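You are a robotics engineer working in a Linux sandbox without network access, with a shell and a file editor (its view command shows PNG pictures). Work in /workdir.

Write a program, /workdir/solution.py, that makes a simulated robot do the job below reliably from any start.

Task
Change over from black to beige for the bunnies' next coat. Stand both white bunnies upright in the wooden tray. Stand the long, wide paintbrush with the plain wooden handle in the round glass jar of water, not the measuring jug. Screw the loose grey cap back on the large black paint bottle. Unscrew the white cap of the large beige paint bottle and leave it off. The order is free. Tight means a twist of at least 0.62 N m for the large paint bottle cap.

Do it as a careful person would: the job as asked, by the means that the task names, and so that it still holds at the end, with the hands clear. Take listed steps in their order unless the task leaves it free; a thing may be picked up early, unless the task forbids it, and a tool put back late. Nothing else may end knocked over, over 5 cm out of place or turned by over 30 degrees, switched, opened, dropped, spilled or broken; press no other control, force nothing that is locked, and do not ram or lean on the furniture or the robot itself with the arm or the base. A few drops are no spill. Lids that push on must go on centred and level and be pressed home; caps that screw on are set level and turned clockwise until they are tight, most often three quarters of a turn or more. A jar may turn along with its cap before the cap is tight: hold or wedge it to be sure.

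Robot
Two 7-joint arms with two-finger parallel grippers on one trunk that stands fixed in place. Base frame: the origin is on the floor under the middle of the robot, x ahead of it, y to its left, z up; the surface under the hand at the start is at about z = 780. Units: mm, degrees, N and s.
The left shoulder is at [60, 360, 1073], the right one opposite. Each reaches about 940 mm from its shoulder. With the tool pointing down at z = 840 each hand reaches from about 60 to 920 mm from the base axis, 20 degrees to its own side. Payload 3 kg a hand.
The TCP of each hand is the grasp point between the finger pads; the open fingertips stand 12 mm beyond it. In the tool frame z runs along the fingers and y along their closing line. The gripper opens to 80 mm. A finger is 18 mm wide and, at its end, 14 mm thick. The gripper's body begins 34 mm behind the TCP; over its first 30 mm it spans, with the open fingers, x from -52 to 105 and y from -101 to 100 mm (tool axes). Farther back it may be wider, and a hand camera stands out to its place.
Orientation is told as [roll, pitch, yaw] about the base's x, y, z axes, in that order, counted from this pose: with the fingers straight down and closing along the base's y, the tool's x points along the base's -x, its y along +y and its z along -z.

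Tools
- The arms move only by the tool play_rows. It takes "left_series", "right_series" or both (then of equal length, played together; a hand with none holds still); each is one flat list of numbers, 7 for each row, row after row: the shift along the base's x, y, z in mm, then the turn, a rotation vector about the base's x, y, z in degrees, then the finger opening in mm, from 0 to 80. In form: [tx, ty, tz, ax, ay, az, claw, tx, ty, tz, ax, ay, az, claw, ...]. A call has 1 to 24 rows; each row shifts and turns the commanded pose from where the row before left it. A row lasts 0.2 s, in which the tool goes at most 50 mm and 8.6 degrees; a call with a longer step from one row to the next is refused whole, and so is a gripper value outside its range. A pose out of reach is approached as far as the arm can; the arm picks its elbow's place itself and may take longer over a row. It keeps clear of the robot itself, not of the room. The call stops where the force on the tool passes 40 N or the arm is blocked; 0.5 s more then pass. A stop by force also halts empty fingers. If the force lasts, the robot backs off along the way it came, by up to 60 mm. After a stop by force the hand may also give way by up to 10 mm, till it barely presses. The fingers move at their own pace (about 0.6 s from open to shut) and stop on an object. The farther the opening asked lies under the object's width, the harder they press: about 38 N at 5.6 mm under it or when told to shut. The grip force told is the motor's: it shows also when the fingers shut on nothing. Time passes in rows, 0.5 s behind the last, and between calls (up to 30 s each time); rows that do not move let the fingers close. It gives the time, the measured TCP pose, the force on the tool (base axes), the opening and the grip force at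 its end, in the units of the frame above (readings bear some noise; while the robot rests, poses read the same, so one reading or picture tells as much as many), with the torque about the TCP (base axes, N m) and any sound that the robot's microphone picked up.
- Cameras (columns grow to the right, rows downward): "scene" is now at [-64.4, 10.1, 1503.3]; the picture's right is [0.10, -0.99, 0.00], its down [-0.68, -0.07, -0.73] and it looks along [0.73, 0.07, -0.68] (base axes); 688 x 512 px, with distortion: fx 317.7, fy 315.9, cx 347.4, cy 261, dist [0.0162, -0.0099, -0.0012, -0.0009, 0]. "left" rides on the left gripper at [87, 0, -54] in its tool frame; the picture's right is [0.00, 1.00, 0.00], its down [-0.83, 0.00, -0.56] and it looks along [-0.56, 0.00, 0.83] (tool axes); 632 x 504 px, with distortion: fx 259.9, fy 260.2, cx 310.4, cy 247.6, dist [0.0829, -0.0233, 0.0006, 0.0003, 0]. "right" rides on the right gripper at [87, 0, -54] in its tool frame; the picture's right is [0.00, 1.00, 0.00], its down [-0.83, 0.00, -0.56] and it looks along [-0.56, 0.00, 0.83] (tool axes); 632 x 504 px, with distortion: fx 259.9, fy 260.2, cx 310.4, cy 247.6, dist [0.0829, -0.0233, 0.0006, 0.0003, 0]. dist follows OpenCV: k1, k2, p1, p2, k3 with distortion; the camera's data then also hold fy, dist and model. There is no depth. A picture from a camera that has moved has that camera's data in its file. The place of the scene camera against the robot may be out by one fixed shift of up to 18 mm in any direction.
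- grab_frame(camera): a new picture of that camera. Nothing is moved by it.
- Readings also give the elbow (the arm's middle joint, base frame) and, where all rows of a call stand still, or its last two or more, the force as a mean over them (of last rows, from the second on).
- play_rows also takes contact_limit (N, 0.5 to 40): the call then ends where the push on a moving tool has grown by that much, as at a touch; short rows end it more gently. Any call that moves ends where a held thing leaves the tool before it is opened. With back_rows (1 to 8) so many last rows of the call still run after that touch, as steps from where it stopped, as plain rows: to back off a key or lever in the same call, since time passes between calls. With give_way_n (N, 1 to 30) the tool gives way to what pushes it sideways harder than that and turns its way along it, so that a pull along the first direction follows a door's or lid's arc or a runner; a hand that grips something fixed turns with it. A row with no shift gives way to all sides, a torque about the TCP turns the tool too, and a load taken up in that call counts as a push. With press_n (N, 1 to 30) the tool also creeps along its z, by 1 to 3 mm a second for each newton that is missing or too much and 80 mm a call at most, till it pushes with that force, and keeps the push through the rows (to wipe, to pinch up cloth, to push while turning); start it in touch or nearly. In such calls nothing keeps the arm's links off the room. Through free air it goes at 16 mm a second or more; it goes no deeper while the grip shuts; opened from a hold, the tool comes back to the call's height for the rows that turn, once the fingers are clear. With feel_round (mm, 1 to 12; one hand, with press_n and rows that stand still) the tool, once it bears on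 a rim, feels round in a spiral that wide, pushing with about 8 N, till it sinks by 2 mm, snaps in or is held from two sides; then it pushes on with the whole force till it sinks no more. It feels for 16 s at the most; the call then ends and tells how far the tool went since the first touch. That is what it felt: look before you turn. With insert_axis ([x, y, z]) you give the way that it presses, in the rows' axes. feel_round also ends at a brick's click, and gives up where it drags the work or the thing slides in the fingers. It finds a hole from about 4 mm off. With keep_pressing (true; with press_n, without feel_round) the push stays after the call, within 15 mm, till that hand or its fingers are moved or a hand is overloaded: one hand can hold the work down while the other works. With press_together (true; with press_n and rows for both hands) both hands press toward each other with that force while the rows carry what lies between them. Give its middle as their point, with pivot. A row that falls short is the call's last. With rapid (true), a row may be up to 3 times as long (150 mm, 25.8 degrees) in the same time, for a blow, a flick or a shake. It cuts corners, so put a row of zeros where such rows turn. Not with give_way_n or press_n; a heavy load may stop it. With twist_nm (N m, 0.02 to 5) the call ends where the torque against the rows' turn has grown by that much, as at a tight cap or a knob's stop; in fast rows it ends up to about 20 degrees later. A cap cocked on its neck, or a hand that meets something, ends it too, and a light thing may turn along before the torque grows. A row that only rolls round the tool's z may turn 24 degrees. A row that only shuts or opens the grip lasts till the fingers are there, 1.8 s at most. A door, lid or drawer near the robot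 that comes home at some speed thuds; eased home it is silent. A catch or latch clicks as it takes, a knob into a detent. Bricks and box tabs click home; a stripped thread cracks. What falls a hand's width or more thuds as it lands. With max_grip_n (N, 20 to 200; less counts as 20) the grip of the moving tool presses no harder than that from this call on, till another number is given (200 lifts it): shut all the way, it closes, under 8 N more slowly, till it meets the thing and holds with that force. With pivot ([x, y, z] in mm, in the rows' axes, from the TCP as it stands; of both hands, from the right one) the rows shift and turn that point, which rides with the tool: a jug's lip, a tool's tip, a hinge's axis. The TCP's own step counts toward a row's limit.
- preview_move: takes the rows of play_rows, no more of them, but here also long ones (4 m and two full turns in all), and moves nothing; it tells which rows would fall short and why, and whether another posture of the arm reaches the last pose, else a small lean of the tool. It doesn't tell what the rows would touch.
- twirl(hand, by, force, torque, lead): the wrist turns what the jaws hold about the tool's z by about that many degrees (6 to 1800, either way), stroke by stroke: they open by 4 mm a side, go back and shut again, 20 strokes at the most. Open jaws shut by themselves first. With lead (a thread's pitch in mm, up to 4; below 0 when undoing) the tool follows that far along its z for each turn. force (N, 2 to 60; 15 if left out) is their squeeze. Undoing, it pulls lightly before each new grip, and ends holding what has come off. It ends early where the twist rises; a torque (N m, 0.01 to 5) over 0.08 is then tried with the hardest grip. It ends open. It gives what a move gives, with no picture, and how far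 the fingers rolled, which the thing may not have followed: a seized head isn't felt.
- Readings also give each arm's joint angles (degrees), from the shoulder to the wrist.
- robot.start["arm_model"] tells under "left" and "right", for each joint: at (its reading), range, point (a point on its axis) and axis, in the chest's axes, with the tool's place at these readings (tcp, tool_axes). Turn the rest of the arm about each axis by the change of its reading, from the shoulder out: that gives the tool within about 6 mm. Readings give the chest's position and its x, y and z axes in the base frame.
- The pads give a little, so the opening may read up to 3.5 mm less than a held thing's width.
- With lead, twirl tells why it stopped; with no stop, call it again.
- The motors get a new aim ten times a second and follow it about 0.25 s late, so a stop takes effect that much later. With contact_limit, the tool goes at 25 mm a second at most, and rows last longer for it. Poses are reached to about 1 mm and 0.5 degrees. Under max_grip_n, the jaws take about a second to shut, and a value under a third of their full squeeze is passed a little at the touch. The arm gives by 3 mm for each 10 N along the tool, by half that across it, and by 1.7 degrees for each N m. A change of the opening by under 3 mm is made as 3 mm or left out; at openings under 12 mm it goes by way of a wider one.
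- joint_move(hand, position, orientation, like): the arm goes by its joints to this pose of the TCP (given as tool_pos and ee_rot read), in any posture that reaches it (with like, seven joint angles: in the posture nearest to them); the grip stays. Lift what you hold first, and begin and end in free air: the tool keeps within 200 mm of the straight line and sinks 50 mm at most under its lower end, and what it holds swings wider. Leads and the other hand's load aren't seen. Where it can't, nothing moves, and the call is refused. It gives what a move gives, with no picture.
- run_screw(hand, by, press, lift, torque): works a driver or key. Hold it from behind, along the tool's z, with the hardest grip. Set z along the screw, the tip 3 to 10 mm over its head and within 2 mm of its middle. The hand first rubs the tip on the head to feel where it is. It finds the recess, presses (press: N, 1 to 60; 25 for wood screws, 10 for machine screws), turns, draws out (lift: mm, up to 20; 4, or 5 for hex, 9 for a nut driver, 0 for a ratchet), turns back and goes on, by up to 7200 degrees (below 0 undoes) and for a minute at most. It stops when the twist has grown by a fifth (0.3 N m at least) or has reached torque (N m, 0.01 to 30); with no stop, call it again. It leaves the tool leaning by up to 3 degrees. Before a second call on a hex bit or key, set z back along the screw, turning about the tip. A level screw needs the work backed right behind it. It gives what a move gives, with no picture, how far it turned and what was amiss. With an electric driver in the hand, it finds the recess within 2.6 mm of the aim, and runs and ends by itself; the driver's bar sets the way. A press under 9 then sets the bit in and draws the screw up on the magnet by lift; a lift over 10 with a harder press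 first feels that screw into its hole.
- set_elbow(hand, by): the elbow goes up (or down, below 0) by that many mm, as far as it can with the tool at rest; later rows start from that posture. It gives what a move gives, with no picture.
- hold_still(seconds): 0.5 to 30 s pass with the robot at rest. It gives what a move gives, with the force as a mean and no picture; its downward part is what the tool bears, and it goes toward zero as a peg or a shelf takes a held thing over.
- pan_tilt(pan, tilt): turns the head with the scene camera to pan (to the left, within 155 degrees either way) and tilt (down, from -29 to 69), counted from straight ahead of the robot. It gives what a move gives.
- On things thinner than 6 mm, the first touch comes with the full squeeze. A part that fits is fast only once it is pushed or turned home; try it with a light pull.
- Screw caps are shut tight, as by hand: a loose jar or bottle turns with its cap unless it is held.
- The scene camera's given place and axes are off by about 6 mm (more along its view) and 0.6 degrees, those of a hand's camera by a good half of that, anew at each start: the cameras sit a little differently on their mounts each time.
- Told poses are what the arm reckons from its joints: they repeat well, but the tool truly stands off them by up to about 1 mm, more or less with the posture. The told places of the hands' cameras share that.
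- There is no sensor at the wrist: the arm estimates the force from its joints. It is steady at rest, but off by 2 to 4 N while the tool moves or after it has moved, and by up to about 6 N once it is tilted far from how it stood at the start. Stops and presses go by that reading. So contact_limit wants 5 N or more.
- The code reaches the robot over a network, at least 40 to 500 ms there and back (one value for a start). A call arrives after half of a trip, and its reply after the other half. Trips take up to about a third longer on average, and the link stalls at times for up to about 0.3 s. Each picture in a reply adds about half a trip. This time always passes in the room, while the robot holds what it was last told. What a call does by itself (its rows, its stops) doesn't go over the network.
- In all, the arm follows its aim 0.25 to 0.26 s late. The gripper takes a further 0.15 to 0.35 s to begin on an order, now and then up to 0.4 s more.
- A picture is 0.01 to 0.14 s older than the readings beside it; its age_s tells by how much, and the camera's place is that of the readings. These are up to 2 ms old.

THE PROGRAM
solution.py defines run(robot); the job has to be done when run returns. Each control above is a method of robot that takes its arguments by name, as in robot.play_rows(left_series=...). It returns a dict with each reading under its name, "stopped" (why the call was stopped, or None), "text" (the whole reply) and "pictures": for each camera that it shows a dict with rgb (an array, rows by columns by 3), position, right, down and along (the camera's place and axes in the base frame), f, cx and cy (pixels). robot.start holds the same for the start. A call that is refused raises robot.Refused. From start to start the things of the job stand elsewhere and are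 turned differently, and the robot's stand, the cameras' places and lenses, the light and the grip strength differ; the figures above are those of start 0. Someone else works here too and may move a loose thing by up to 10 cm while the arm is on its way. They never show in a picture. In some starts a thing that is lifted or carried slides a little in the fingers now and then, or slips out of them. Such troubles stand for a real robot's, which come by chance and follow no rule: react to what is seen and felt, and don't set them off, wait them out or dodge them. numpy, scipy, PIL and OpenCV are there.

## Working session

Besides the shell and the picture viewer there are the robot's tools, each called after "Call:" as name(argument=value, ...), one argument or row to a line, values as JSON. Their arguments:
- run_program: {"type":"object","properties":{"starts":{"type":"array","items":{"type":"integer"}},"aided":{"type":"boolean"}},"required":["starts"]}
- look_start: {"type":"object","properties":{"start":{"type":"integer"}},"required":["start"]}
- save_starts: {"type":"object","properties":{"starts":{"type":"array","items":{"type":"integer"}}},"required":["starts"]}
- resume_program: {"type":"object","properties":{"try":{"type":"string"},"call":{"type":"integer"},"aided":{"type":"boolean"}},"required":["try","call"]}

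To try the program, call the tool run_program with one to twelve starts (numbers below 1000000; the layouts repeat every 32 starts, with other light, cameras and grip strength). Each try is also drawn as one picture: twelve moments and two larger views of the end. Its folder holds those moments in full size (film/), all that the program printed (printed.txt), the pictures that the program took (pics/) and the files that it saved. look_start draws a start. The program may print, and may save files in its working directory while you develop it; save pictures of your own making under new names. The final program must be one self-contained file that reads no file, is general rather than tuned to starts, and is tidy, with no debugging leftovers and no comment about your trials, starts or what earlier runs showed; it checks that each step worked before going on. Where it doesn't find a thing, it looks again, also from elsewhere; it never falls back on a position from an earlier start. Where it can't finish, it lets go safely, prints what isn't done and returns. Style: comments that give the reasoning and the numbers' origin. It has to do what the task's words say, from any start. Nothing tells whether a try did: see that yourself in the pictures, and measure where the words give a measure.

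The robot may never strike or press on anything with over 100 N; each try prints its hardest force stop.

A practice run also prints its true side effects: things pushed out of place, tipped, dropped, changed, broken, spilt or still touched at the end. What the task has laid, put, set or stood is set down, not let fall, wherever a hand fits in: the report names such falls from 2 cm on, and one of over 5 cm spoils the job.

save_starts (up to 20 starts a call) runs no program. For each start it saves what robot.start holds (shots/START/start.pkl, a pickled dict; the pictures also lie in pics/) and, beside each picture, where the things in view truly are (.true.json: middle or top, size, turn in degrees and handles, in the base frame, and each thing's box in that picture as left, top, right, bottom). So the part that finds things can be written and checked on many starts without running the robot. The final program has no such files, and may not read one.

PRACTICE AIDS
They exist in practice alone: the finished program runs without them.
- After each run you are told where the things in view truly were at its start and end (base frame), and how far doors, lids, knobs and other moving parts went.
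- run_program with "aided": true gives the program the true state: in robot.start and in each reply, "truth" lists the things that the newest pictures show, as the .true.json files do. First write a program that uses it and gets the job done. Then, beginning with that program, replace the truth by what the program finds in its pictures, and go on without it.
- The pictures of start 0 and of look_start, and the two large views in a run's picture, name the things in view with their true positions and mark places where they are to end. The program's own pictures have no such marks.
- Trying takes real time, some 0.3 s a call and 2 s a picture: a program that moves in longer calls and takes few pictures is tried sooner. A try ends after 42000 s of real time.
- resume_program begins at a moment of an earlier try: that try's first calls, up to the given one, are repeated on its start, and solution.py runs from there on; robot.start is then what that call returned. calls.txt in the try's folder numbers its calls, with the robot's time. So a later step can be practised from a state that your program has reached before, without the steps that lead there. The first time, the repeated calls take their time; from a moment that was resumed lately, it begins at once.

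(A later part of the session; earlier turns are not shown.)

View /workdir/runs/047_start328/film.png

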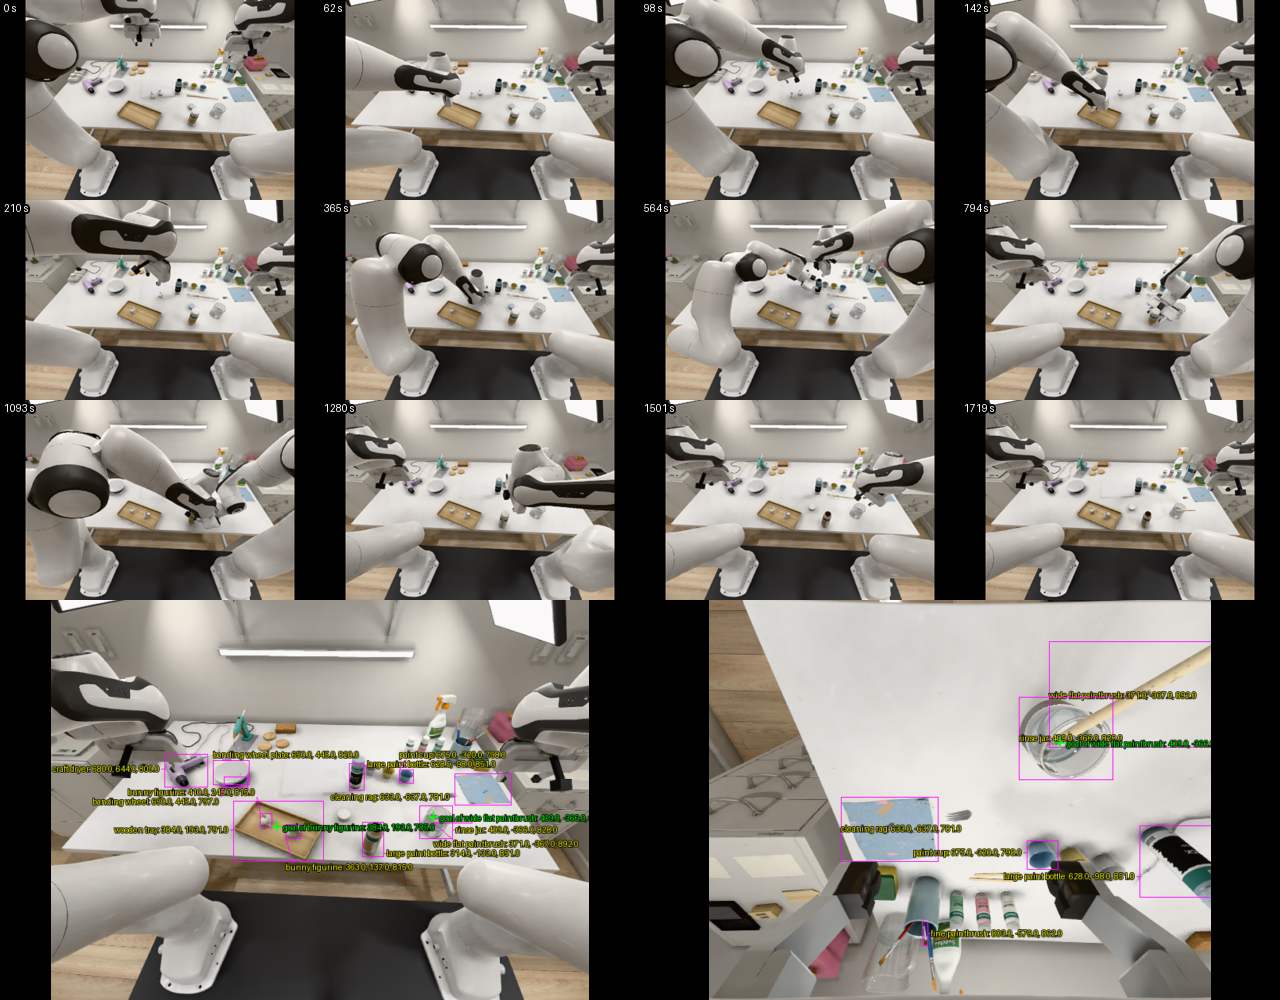

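```bash
cd /workdir && sed -n 218,445p runs/047_start328/log.txt | grep -v "TRUE large paint bottle cap" | cut -c1-170
```

```text
 752.6   at right 372 -220 892 49 49 -0 135 q 7 17 -6 138 43 90 -163
 752.6   find beige bottle v64+1 BEIGE_CAPPED(270 -163 780 y0 r0 c0.31 e1.09) err -61.5 18.0 BEIGE_OPEN(270 -163 780 y0 r0 c0.31 e1.04) err -61.5 18.0
 752.6 still beige bottle False
 766.1   at right 325 -165 1000 0 -0 0 -22 q 29 -35 8 163 6 52 54
 768.8   at right 327 -184 1000 0 -0 0 33 q 38 -36 -5 164 -3 53 2
 772.6   at right 343 -193 1000 0 -0 0 88 q 30 -35 0 163 0 52 -58
 772.6   find beige bottle v65+3 BEIGE_CAPPED(332 -180 780 y0 r0 c0.86 e1.03) err 0.2 0.8 BEIGE_OPEN(332 -180 780 y0 r0 c0.48 e0.83) err 0.5 0.8
 772.6   find beige bottle v65+3
 772.6 inspect beige bottle BEIGE_CAPPED(332 -180 780 y0 r0 c0.86 e1.03) err 0.2 0.8
 791.3   at right 372 -220 892 49 49 -0 135 q 6 17 -5 138 43 89 -163
 796.4   grip right 47.4 F 43.7 T 0.05
 801.0   at left 332 -180 1000 0 -0 0 -81 q 62 14 2 111 -1 55 -17
 814.1   at left 332 -180 1000 0 -0 0 -9 q 62 14 2 112 0 55 54
 814.1 held BEIGE_CAPPED(332 -182 780 y0 r0 c0.87 e0.87) err -0.2 -0.8 -45.0 q 9 16 -2 143 48 84 -164 ik 5 16 1 143 47 83 -164
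 822.4   twist 6 5.8 T 0.17 other 0.07 F 2.2 0.1 -0.3 z 923.3
 824.1   grip left 50.7 F 44.8 T 0.12
 829.5       TRUE large paint bottle 331 -180 852 yaw -96.0 tilt 0
 829.5   twist 72 72.1 T -0.06 other 0.07 F 1.9 6.0 0.0 z 923.7
 837.3   twist 6 6.0 T 0.0 other 0.14 F 2.2 0.5 -0.3 z 923.7
 839.1   grip left 50.6 F 45.0 T 0.05
 841.4   twist 72 72.4 T -0.09 other 0.24 F 3.1 5.1 1.7 z 924.2
 849.5   twist 6 6.3 T 0.0 other 0.24 F 0.9 -0.2 0.1 z 924.3
 851.2   grip left 50.6 F 44.5 T 0.07
 853.6   twist 72 72.3 T -0.07 other 0.37 F 2.3 4.4 1.3 z 925.0
 861.9   twist 6 5.8 T -0.08 other 0.22 F 2.1 1.0 -0.1 z 923.8
 863.8   grip left 50.7 F 45.0 T -0.11
 866.2   twist 72 72.5 T -0.04 other 0.28 F 3.8 3.4 -0.6 z 924.5
 874.2   twist 6 5.9 T -0.01 other 0.22 F 2.9 0.4 -1.0 z 923.8
 875.9   grip left 50.7 F 44.8 T 0.03
 878.4   twist 72 72.2 T -0.06 other 0.25 F 4.1 3.3 0.1 z 924.6
 886.4   twist 6 5.9 T -0.07 other 0.22 F 1.9 0.5 -1.7 z 924.4
 888.7   grip left 50.7 F 45.3 T 0.01
 891.0   twist 72 72.2 T 0.07 other 0.27 F 4.2 3.7 0.7 z 924.5
 899.0   twist 6 6.1 T 0.14 other 0.16 F 1.4 0.0 -1.0 z 923.3
 900.8   grip left 50.7 F 45.3 T 0.06
 903.2   twist 72 72.2 T -0.14 other 0.12 F 3.3 3.4 0.2 z 923.6
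 910.5   goal 332 -181 1118 0 -0 0 -6 is 332 -180 1108 0 -0 0 -5 joints 65 9 -1 102 -0 70 58
 910.5 TROUBLE the left hand did not get to its goal: it fell short
 935.4    stop left 332.1 -181.1 936.3 0.5 -0.1 0.0 -5.3 | stopped in row 15 (left hand): the force on the tool changed by as much as was asked; the commanded pose now li
 941.5   goal 332 -182 1118 0 -0 0 -5 is 332 -181 1107 0 -0 0 -5 joints 62 9 1 102 -0 70 58
 941.5 TROUBLE the left hand did not get to its goal: it fell short
 958.2   at right 400 -500 1060 0 -0 0 0 q -26 -32 3 151 2 60 -24
 990.1   find tray v70+8 TRAY(385 192 780 y68 r0 c0.80 e1.23) err 1.0 -1.2 TRAY(417 272 780 y68 r0 c0.52 e0.66) err 32.8 79.0
 990.1   find jar v70+8 JAR(409 -366 780 y0 r0 c0.48 e0.97) err 0.2 0.0 JAR(790 -559 780 y0 r0 c0.23 e0.16) err 381.5 -192.8
 990.1   find brush v70+8 BRUSH(583 -305 780 y81 r0 c0.89 e0.80) err -2.0 1.0 BRUSH(575 -361 780 y263 r0 c0.72 e0.70) err -10.0 -54.8
 990.1   find wheel v70+8 WHEEL(650 444 780 y0 r0 c0.90 e1.06) err 22.5 542.0 WHEEL(626 476 780 y0 r0 c0.73 e0.25) err -2.5 573.8
 990.1   find grey cap v70+8 GREY_CAP(653 -297 780 y123 r1 c0.32 e0.34) err 31.8 -208.8 GREY_CAP(526 -613 780 y192 r1 c0.23 e0.30) err 213.7 -425.8
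 990.1   find white cap v70+8 WHITE_CAP(292 -173 780 y169 r1 c0.39 e0.37) err -20.6 9.3 WHITE_CAP(455 142 780 y343 r1 c0.31 e0.40) err -184.9 243.3
 990.1   find black bottle v70+8 BLACK_CAPPED(628 -98 780 y0 r0 c0.90 e1.04) err 0.2 0.5 BLACK_OPEN(628 -98 780 y0 r0 c0.60 e0.80) err 0.2 0.2
 990.1   find beige bottle v70+8 BEIGE_CAPPED(328 -180 780 y0 r0 c0.65 e0.62) err -2.2 -1.5 BEIGE_OPEN(329 -177 780 y0 r0 c0.33 e0.66) err -0.8 1.8
 990.1   find first bunny v70+8 BUNNY(365 136 785 y120 r0 c0.68 e0.89) err 1.8 0.0 BUNNY(410 245 785 y-8 r0 c0.61 e0.82) err 0.5 0.2
 990.1   find second bunny v70+8 BUNNY(410 245 785 y-8 r0 c0.61 e0.82) err 0.5 0.2 BUNNY(501 -862 780 y50 r3 c0.27 e0.48) err -80.7 -912.8
1022.9   at right 324 -163 1000 0 -0 0 -21 q 29 -35 8 163 6 52 54
1028.3   at right 326 -182 1000 0 -0 0 34 q 38 -37 -5 164 -3 53 2
1031.0   at right 342 -191 1000 0 -0 0 89 q 31 -35 0 163 0 52 -58
1031.0   find beige bottle v78+3 BEIGE_CAPPED(330 -178 780 y0 r0 c0.75 e0.74) err 0.5 1.0 BEIGE_OPEN(330 -178 780 y0 r0 c0.49 e0.80) err 0.5 1.0
1031.0   find beige bottle v78+3
1031.0 inspect beige bottle BEIGE_CAPPED(330 -178 780 y0 r0 c0.75 e0.74) err 0.5 1.0
1046.7   at right 338 -234 892 69 9 -0 98 q 13 2 -21 162 69 76 -164
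1046.7   find beige bottle v81+1 BEIGE_OPEN(331 -178 780 y0 r0 c0.63 e0.97) err 0.8 1.0 BEIGE_CAPPED(331 -178 780 y0 r0 c0.72 e0.82) err 0.8 1.0
1046.7 still beige bottle True
1052.5   grip right 47.7 F 44.7 T 0.02
1063.2   at left 330 -178 1000 0 -0 0 -118 q 63 13 0 112 -0 54 -55
1066.4   at left 330 -178 1000 0 -0 0 -46 q 68 13 -5 112 2 55 15
1066.4 held BEIGE_CAPPED(329 -178 780 y0 r0 c0.65 e0.58) err -2.2 -1.0 -82.5 q 18 5 -16 162 81 73 -167 ik 18 5 -16 162 81 73 -167
1074.5   twist 6 6.1 T 0.19 other 0.06 F 2.8 0.6 0.4 z 924.4
1076.2   grip left 52.2 F 45.6 T 0.02
1081.6       TRUE large paint bottle 331 -179 853 yaw -95.0 tilt 6
1081.6   twist 72 72.2 T 0.01 other 0.21 F 2.3 1.1 4.8 z 925.8
1089.2   twist 6 5.7 T 0.02 other 0.23 F 2.3 0.9 0.0 z 924.2
1091.0   grip left 51.2 F 45.1 T 0.16
1093.3   twist 72 72.1 T -0.01 other 0.15 F 6.4 0.3 2.2 z 926.6
1101.3   twist 6 5.7 T -0.01 other -0.01 F 2.3 0.7 -1.3 z 924.2
1103.1   grip left 53.4 F 44.5 T -0.03
1105.5   twist 72 72.0 T 0.07 other 0.2 F 8.9 5.5 4.1 z 925.8
1114.0   twist 6 6.2 T 0.13 other 0.17 F 2.2 -0.6 -0.8 z 923.8
1115.7   grip left 52.5 F 45.1 T 0.13
1118.2   twist 72 72.2 T -0.07 other 0.14 F 7.5 2.1 -0.2 z 924.0
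1126.3   twist 6 6.0 T 0.16 other -0.04 F 1.6 0.8 -0.7 z 924.6
1128.0   grip left 50.9 F 44.7 T 0.13
1130.5       TRUE large paint bottle 330 -177 852 yaw -30.0 tilt 2
1130.5   twist 72 70.9 T -0.85 other 0.93 F 4.8 2.0 -1.3 z 924.6
1136.5   twist 6 5.8 T 0.08 other 0.11 F 1.5 0.1 -0.5 z 924.2
1138.3   grip left 50.9 F 44.8 T 0.04
1140.7       TRUE large paint bottle 328 -169 852 yaw 38.0 tilt 3
1140.7   twist 72 71.6 T -0.51 other 0.68 F 3.1 10.6 2.3 z 924.8
1143.7       TRUE large paint bottle 328 -164 852 yaw 38.0 tilt 3
1149.0   twist 6 6.1 T -0.11 other 0.01 F 1.6 -0.2 -0.1 z 923.9
1150.7   grip left 49.9 F 44.7 T 0.07
1153.0       TRUE large paint bottle 316 -139 857 yaw 76.0 tilt 22
1153.0    stop left 327.8 -175.7 922.5 0.4 0.4 -0.0 -73.3 | stopped in row 6 (right hand): the held thing left the tool; the commanded pose is now the measured one
1153.0   twist 72 42.2 T 0.11 other 0.06 F 1.7 1.6 -0.6 z 922.5
1155.3       TRUE large paint bottle 317 -140 871 yaw 76.0 tilt 22
1157.5       TRUE large paint bottle 316 -140 902 yaw 76.0 tilt 22
1157.5   SLID WHITE_CAP 13 0 -0 22 opening 50.1 of 51
1159.1       TRUE large paint bottle 316 -140 932 yaw 76.0 tilt 22
1161.4       TRUE large paint bottle 333 14 932 yaw 46.0 tilt 21
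1165.2       TRUE large paint bottle 333 13 866 yaw 46.0 tilt 21
1165.2    stop left 325.1 -23.6 931.7 0.5 0.2 -0.0 -103.5 | stopped in row 4 (left hand): the force on the tool changed by as much as was asked; the commanded pose now li
1165.2   goal 325 -23 824 0 0 -0 -103 is 325 -24 932 0 0 -0 -103 joints 54 -1 2 143 -0 39 -48
1165.2 TROUBLE the left hand did not get to its goal: stopped in row 4 (left hand): the force on the tool changed by as much as was asked; the commanded pose now lies on 
1171.7       TRUE large paint bottle 317 -140 891 yaw 76.0 tilt 21
1171.7   at left 328 -176 956 0 0 -0 -73 q 57 16 7 114 -2 50 -8
1177.0       TRUE large paint bottle 317 -140 858 yaw 76.0 tilt 21
1177.0    stop left 328.2 -175.3 923.5 0.5 0.7 -0.0 -73.3 | stopped in row 24 (left hand): the force on the tool changed by as much as was asked; the commanded pose now l
1178.8       TRUE large paint bottle 310 -118 852 yaw 78.0 tilt 1
1186.4   at left 400 500 1060 0 -0 0 0 q -22 -32 -0 151 0 60 -22
1201.8   at right 400 -500 1060 0 -0 0 0 q -30 -32 8 151 4 60 -26
1231.9   find tray v84+8 TRAY(385 192 780 y68 r0 c0.84 e1.25) err 1.0 -1.0 TRAY(362 135 780 y68 r0 c0.49 e0.70) err -22.0 -58.2
1231.9   find jar v84+8 JAR(410 -366 780 y0 r0 c0.47 e0.92) err 1.5 -0.2 JAR(788 -557 780 y0 r0 c0.20 e0.21) err 378.8 -191.0
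1231.9   find brush v84+8 BRUSH(582 -304 780 y82 r0 c0.84 e0.80) err -3.5 2.0 BRUSH(574 -362 780 y264 r0 c0.62 e0.72) err -10.5 -55.5
1231.9   find wheel v84+8 WHEEL(651 444 780 y0 r0 c0.91 e1.03) err 317.8 431.0 WHEEL(680 449 780 y0 r0 c0.70 e0.19) err 52.5 547.2
1231.9   find grey cap v84+8 GREY_CAP(738 -93 780 y98 r1 c0.29 e0.32) err 111.2 -6.9 GREY_CAP(673 -636 780 y143 r1 c0.20 e0.28) err 54.6 -545.0
1231.9   find white cap v84+8 WHITE_CAP(448 127 780 y340 r1 c0.33 e0.70) err 126.8 247.5 WHITE_CAP(435 95 780 y341 r1 c0.34 e0.64) err 114.0 215.3
1231.9   find black bottle v84+8 BLACK_CAPPED(628 -98 780 y0 r0 c0.95 e1.21) err 0.5 0.5 BLACK_OPEN(628 -98 780 y0 r0 c0.59 e0.96) err 0.2 0.5
1231.9   find beige bottle v84+8 BEIGE_CAPPED(309 -115 780 y0 r0 c0.72 e0.91) err -1.2 1.2 BEIGE_OPEN(309 -115 780 y0 r0 c0.35 e0.67) err -0.8 1.0
1231.9   find first bunny v84+8 BUNNY(364 136 785 y119 r0 c0.66 e0.91) err 1.2 -1.0 BUNNY(410 245 785 y354 r0 c0.64 e0.84) err 0.0 0.2
1231.9   find second bunny v84+8 BUNNY(410 245 785 y354 r0 c0.64 e0.84) err 0.0 0.2 BUNNY(324 -870 780 y269 r1 c0.49 e0.25) err -250.6 -917.5
1271.0   at right 289 -111 1000 0 -0 0 -10 q 41 -33 7 161 5 51 54
1273.7   at right 295 -129 1000 0 -0 0 45 q 50 -35 -5 163 -4 52 3
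1276.4   at right 312 -134 1000 0 -0 0 100 q 42 -32 0 161 0 52 -58
1276.4   find beige bottle v92+3 BEIGE_CAPPED(310 -116 780 y0 r0 c0.73 e0.85) err 0.2 0.5 BEIGE_OPEN(310 -116 780 y0 r0 c0.36 e0.88) err -0.2 0.5
1276.4   find beige bottle v92+3
1276.4 inspect beige bottle BEIGE_CAPPED(310 -116 780 y0 r0 c0.73 e0.85) err 0.2 0.5
1291.8   at right 318 -172 892 69 9 -0 98 q 30 -1 -25 166 82 71 -164
1291.8   find beige bottle v95+1 BEIGE_CAPPED(310 -115 780 y0 r0 c0.68 e0.97) err 0.0 1.2 BEIGE_OPEN(310 -114 780 y0 r0 c0.62 e1.02) err 0.0 1.5
1291.8 still beige bottle True
1297.0   grip right 47.2 F 44.8 T -0.06
1301.4   at left 310 -116 1000 0 -0 0 -118 q 60 3 3 126 0 51 -56
1307.6   at left 310 -116 1000 0 -0 0 -46 q 60 3 3 126 -0 51 16
1307.6 held BEIGE_CAPPED(310 -117 780 y0 r0 c0.71 e0.67) err 0.0 -1.2 -82.5 q 35 4 -19 164 94 70 -167 ik 33 4 -17 164 94 70 -167
1315.9   twist 6 5.5 T -0.05 other 0.03 F 2.8 0.7 -1.2 z 924.0
1317.6   grip left 51.2 F 45.6 T -0.03
1323.0       TRUE large paint bottle 311 -117 852 yaw 143.0 tilt 1
1323.0   twist 72 71.4 T -0.4 other 0.53 F 4.1 1.2 2.7 z 924.7
1329.0   twist 6 6.2 T 0.11 other 0.21 F 3.0 0.5 -1.4 z 923.8
1330.8   grip left 51.2 F 44.7 T 0.1
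1333.1       TRUE large paint bottle 310 -118 852 yaw -157.0 tilt 2
1333.1   twist 72 70.1 T -1.02 other 1.15 F 3.7 1.8 1.5 z 924.8
1339.0   twist 6 6.0 T 0.02 other 0.09 F 1.4 0.6 -0.4 z 923.7
1340.7   grip left 51.0 F 45.3 T 0.04
1343.0       TRUE large paint bottle 311 -120 852 yaw -89.0 tilt 2
1343.0   twist 72 71.0 T -0.21 other 0.48 F 4.0 -1.1 -0.6 z 924.1
1349.1   twist 6 5.9 T -0.01 other 0.16 F 2.8 0.9 -0.8 z 923.8
1350.8   grip left 51.0 F 45.0 T 0.11
1353.2       TRUE large paint bottle 311 -121 852 yaw -23.0 tilt 2
1353.2   twist 72 70.3 T -0.93 other 1.0 F 2.7 0.1 0.7 z 924.4
1359.2   twist 6 5.8 T 0.17 other 0.07 F 2.8 1.6 -0.3 z 924.4
1360.8   grip left 50.9 F 44.5 T 0.18
1363.1       TRUE large paint bottle 312 -121 852 yaw 42.0 tilt 1
1363.1   twist 72 71.4 T -0.26 other 0.2 F 1.2 -1.7 1.8 z 924.7
1369.2   twist 6 6.0 T 0.1 other -0.03 F 2.7 2.3 -1.3 z 924.1
1370.9   grip left 50.9 F 45.6 T 0.01
1373.5       TRUE large paint bottle 312 -122 852 yaw 106.0 tilt 2
1373.5   twist 72 70.1 T -1.02 other 1.23 F 0.9 -2.5 0.0 z 924.7
1379.5   twist 6 6.1 T 0.08 other 0.18 F 1.9 1.1 -1.2 z 923.9
1381.3   grip left 51.2 F 45.2 T 0.01
1383.6       TRUE large paint bottle 313 -127 854 yaw 152.0 tilt 8
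1383.6   twist 72 70.3 T -0.88 other 1.0 F 2.5 -1.6 1.2 z 925.5
1385.1    stop left 309.4 -117.5 925.9 -0.1 1.1 0.0 -44.9 | stopped in row 5 (left hand): the force on the tool changed by as much as was asked; the commanded pose now li
1390.9   twist 6 6.0 T 0.15 other 0.13 F 1.9 1.5 -0.3 z 923.7
1392.7   grip left 51.2 F 44.3 T 0.16
1398.0   twist 72 71.7 T -0.13 other 0.17 F -2.2 2.0 3.0 z 925.9
1403.9   twist 6 6.1 T -0.01 other 0.18 F 3.5 1.5 -0.9 z 923.8
1405.6   grip left 51.4 F 44.6 T 0.02
1408.0   twist 72 72.5 T 0.12 other 0.19 F 0.3 -0.4 2.4 z 926.1
1412.5   SLID WHITE_CAP 0 -1 -4 5 opening 51.4 of 51
1426.0   at left 450 -49 828 0 -0 0 -133 q 49 26 -2 124 1 31 -87
1431.1    stop left 450.1 -49.1 795.3 0.6 0.0 -0.0 -133.2 | stopped in row 23 (left hand): the force on the tool changed by as much as was asked; the commanded pose now l
1431.1 lowered 0.4 0.1 -0.8
1445.0   at left 400 500 1060 0 -0 0 0 q -23 -32 0 151 0 60 -23
1452.4       TRUE large paint bottle 314 -133 851 yaw 151.0 tilt 0
1458.7   at right 400 -500 1060 0 -0 0 0 q -26 -31 3 151 2 60 -24
1463.3   at right 290 -113 993 0 -0 0 -11 q 41 -32 6 162 4 50 55
1468.6   at right 296 -131 993 0 -0 0 44 q 50 -34 -6 164 -4 51 3
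```

```bash
cd /workdir && wc -l src/*; grep -n -E "^(class|def|    def) " src/*.py | cut -c1-140
```

```text
  101 src/p0.py
  163 src/p1.py
  454 src/p2.py
  235 src/p3.py
  277 src/p4.py
  586 src/p5.py
 1816 total
src/p0.py:32:class Trouble(Exception):
src/p0.py:38:def turn(x=0.0, y=0.0, z=0.0):
src/p0.py:43:def turn_between(a, b):
src/p0.py:48:def pose(place=(0, 0, 0), axes=np.eye(3)):
src/p0.py:54:def raised(start, by):
src/p0.py:58:def upright_tool(xy, z, yaw):
src/p0.py:62:def apply(matrix, points):
src/p0.py:66:def unit(vectors):
src/p0.py:71:def heading(degrees):
src/p0.py:77:def directions(count):
src/p0.py:83:def azimuth(vector):
src/p0.py:87:def apart(a, b):
src/p0.py:92:def lean_of(axis):
src/p0.py:97:def grid(*axes):
src/p1.py:31:def sample(image, pixels):
src/p1.py:37:class View:
src/p1.py:40:    def __init__(self, picture, tool, opening, mount, screens):
src/p1.py:52:    def eye(self):
src/p1.py:55:    def pixels(self, points, shifts=np.zeros((1, 3))):
src/p1.py:63:    def clear(self):
src/p1.py:76:    def tints(self):
src/p1.py:92:    def like(self, material):
src/p1.py:101:    def bare(self):
src/p1.py:109:    def edges(self, hue):
src/p1.py:130:def calibrate_mount(views):
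src/p1.py:141:    def mount_of(change):
src/p1.py:144:    def cost(change, image):
src/p2.py:4:def ring(radius, z, count=12):
src/p2.py:8:def strokes(corners, pitch=4.0):
src/p2.py:18:class Shape:
src/p2.py:35:    def __init__(self, probes, balls, least):
src/p2.py:38:    def outline(self, eye):
src/p2.py:43:class Round(Shape):
src/p2.py:47:    def __init__(self, whole, near, wall, probes, least):
src/p2.py:54:    def rings(self, eye):
src/p2.py:57:    def outline(self, eye):
src/p2.py:70:class Cap(Round):
src/p2.py:73:    def __init__(self, outside, inside, tilt):
src/p2.py:97:    def tipped(angle):
src/p2.py:102:    def rings(self, eye):
src/p2.py:108:class Tray(Shape):
src/p2.py:113:    def __init__(self):
src/p2.py:122:    def frame(x, y, z, pitch):
src/p2.py:125:    def outline(self, eye):
src/p2.py:129:class Brush(Shape):
src/p2.py:135:    def __init__(self, rest=None, least=(0.6, 0.45)):
src/p2.py:149:    def standing(cls, tip, slope):
src/p2.py:153:    def outline(self, eye):
src/p2.py:160:class Bunny(Shape):
src/p2.py:177:    def __init__(self, propped=False):
src/p2.py:193:    def skin(self):
src/p2.py:200:    def outline(self, eye):
src/p2.py:217:def bottle_shape(paint, cap=None):
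src/p2.py:252:def colour_scores(probes, views, place, shifts):
src/p2.py:265:def edge_scores(shape, views, place, shifts):
src/p2.py:283:class Sighting:
src/p2.py:286:    def __init__(self, shape, spot, yaw=0.0, rest=0, colour=0.0, edges=0.0):
src/p2.py:291:    def footing(self):
src/p2.py:295:    def pose(self):
src/p2.py:299:    def balls(self):
src/p2.py:303:    def top(self):
src/p2.py:307:    def score(self):
src/p2.py:311:    def sure(self):
src/p2.py:314:    def gap(self, other):
src/p2.py:318:def best_near(guess, views, reach, pitch, yaws, rests):
src/p2.py:335:def polish(guess, views, reach=4.0):
src/p2.py:345:def search(shape, views, spots, floor, count=8):
src/p2.py:382:def cell_of(points):
src/p2.py:388:def disc(radius):
src/p2.py:392:def height_map(things):
src/p2.py:402:class Bench:
src/p2.py:405:    def __init__(self, views):
src/p2.py:418:    def spots(self, pitch, around=None, reach=0):
src/p2.py:428:    def note_clutter(self, known):
src/p2.py:435:class Room:
src/p2.py:439:    def __init__(self, heights):
src/p2.py:445:    def gaps_at(self, places):
src/p2.py:451:    def gaps(self, tools, points):
src/p3.py:5:def block(*spans):
src/p3.py:10:def hand_points(opening, shut=OPEN):
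src/p3.py:28:class Chain:
src/p3.py:31:    def __init__(self, model, chest):
src/p3.py:38:    def forward(self, angles):
src/p3.py:48:    def links(self, angles):
src/p3.py:54:    def solve(self, tools, angles):
src/p3.py:73:class Load:
src/p3.py:76:    def __init__(self, shape, place, tool, width, opening):
src/p3.py:81:    def hulls(self):
src/p3.py:87:class Arm:
src/p3.py:90:    def __init__(self, robot, name):
src/p3.py:100:    def read(self, key):
src/p3.py:104:    def pose(self):
src/p3.py:109:    def points(self):
src/p3.py:114:    def balls(self):
src/p3.py:119:    def undersides(self, angles):
src/p3.py:128:    def coordinates(self, tool):
src/p3.py:135:    def postures(self, tools):
src/p3.py:146:    def path(self, start, goal, step):
src/p3.py:153:    def play(self, rows, **limits):
src/p3.py:170:    def feel(self, goal, step, **limits):
src/p3.py:176:    def move(self, goal, step=40, **limits):
src/p3.py:186:    def grip(self, opening):
src/p3.py:192:    def twist(self, degrees, count, sink=0, **limits):
src/p3.py:199:    def swing(self, goal, like):
src/p3.py:207:    def straighten(self):
src/p3.py:231:    def snap(self, screens=()):
src/p4.py:18:def pinch(shape, tool):
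src/p4.py:35:def upright_grasps():
src/p4.py:46:def righting_grasps(bunny):
src/p4.py:57:def freeing_grasps(bunny):
src/p4.py:70:def bunny_grasps(bunny):
src/p4.py:77:def cap_grasps(cap):
src/p4.py:93:def brush_grasps(_):
src/p4.py:101:def holding_pose(bottle, way):
src/p4.py:112:def tray_places(tray, others):
src/p4.py:123:def jar_places(jar):
src/p4.py:133:def spare_places(thing, bench, room, arms):
src/p4.py:159:def halfway_places(footings, rest, onward, room, arms):
src/p4.py:167:def righting_places(bunny, footings, room, arms):
src/p4.py:182:def tipping_places(cap, footings, room, arms):
src/p4.py:194:def merits(arm, tools, room, grasp=None):
src/p4.py:216:def best_place(arm, places, grasp, room):
src/p4.py:223:def choices(arms, thing, grasps, room):
src/p4.py:235:def best_transfer(ranked, places, room):
src/p4.py:249:def best_hold(arms, bottle, cap, room):
src/p5.py:20:class Job:
src/p5.py:21:    def __init__(self, robot):
src/p5.py:33:    def floor(self, spots):
src/p5.py:41:    def find(self, name, views, around=None, reach=125, kinds=KINDS):
src/p5.py:56:    def survey(self):
src/p5.py:89:    def close_views(self, thing, arm):
src/p5.py:106:    def make_out(self, name, views, around):
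src/p5.py:115:    def inspect(self, name, arm=None):
src/p5.py:136:    def still_there(self, name, arm):
src/p5.py:146:    def room(self, *without):
src/p5.py:152:    def lowest_clear(self, arm, start, goal, lowest):
src/p5.py:169:    def travel(self, arm, goal):
src/p5.py:176:    def travel_alone(self, arm, goal):
src/p5.py:186:    def approach(self, name, plan):
src/p5.py:198:    def pick(self, name, grasps, places, arms):
src/p5.py:233:    def drag_free(self, thing, arms, room):
src/p5.py:251:    def shed_paper(self, arm):
src/p5.py:267:    def fetch(self, name, grasps, places, arms):
src/p5.py:275:    def upright_cap(self, name):
src/p5.py:284:    def place_for(self, arm, places):
src/p5.py:297:    def lower(self, arm, tool, early):
src/p5.py:303:    def let_go(self, arm, name):
src/p5.py:314:    def put_aside(self, arm, name, thing):
src/p5.py:321:    def retire(self, arm):
src/p5.py:339:    def clear_hands(self):
src/p5.py:347:    def in_tray(self, name):
src/p5.py:354:    def stand_bunnies(self):
src/p5.py:384:    def take_hold(self, name, cap=None):
src/p5.py:401:    def regrip(self, arm, bottle, way, sense):
src/p5.py:416:    def screw_tight(self, arm, bottle, way):
src/p5.py:439:    def unscrew(self, arm, bottle, way, degrees):
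src/p5.py:445:    def cap_at_hand(self):
src/p5.py:456:    def close_black(self):
src/p5.py:484:    def open_beige(self):
src/p5.py:515:    def brush_stands(self):
src/p5.py:526:    def stand_brush(self):
src/p5.py:560:def run(robot):
```

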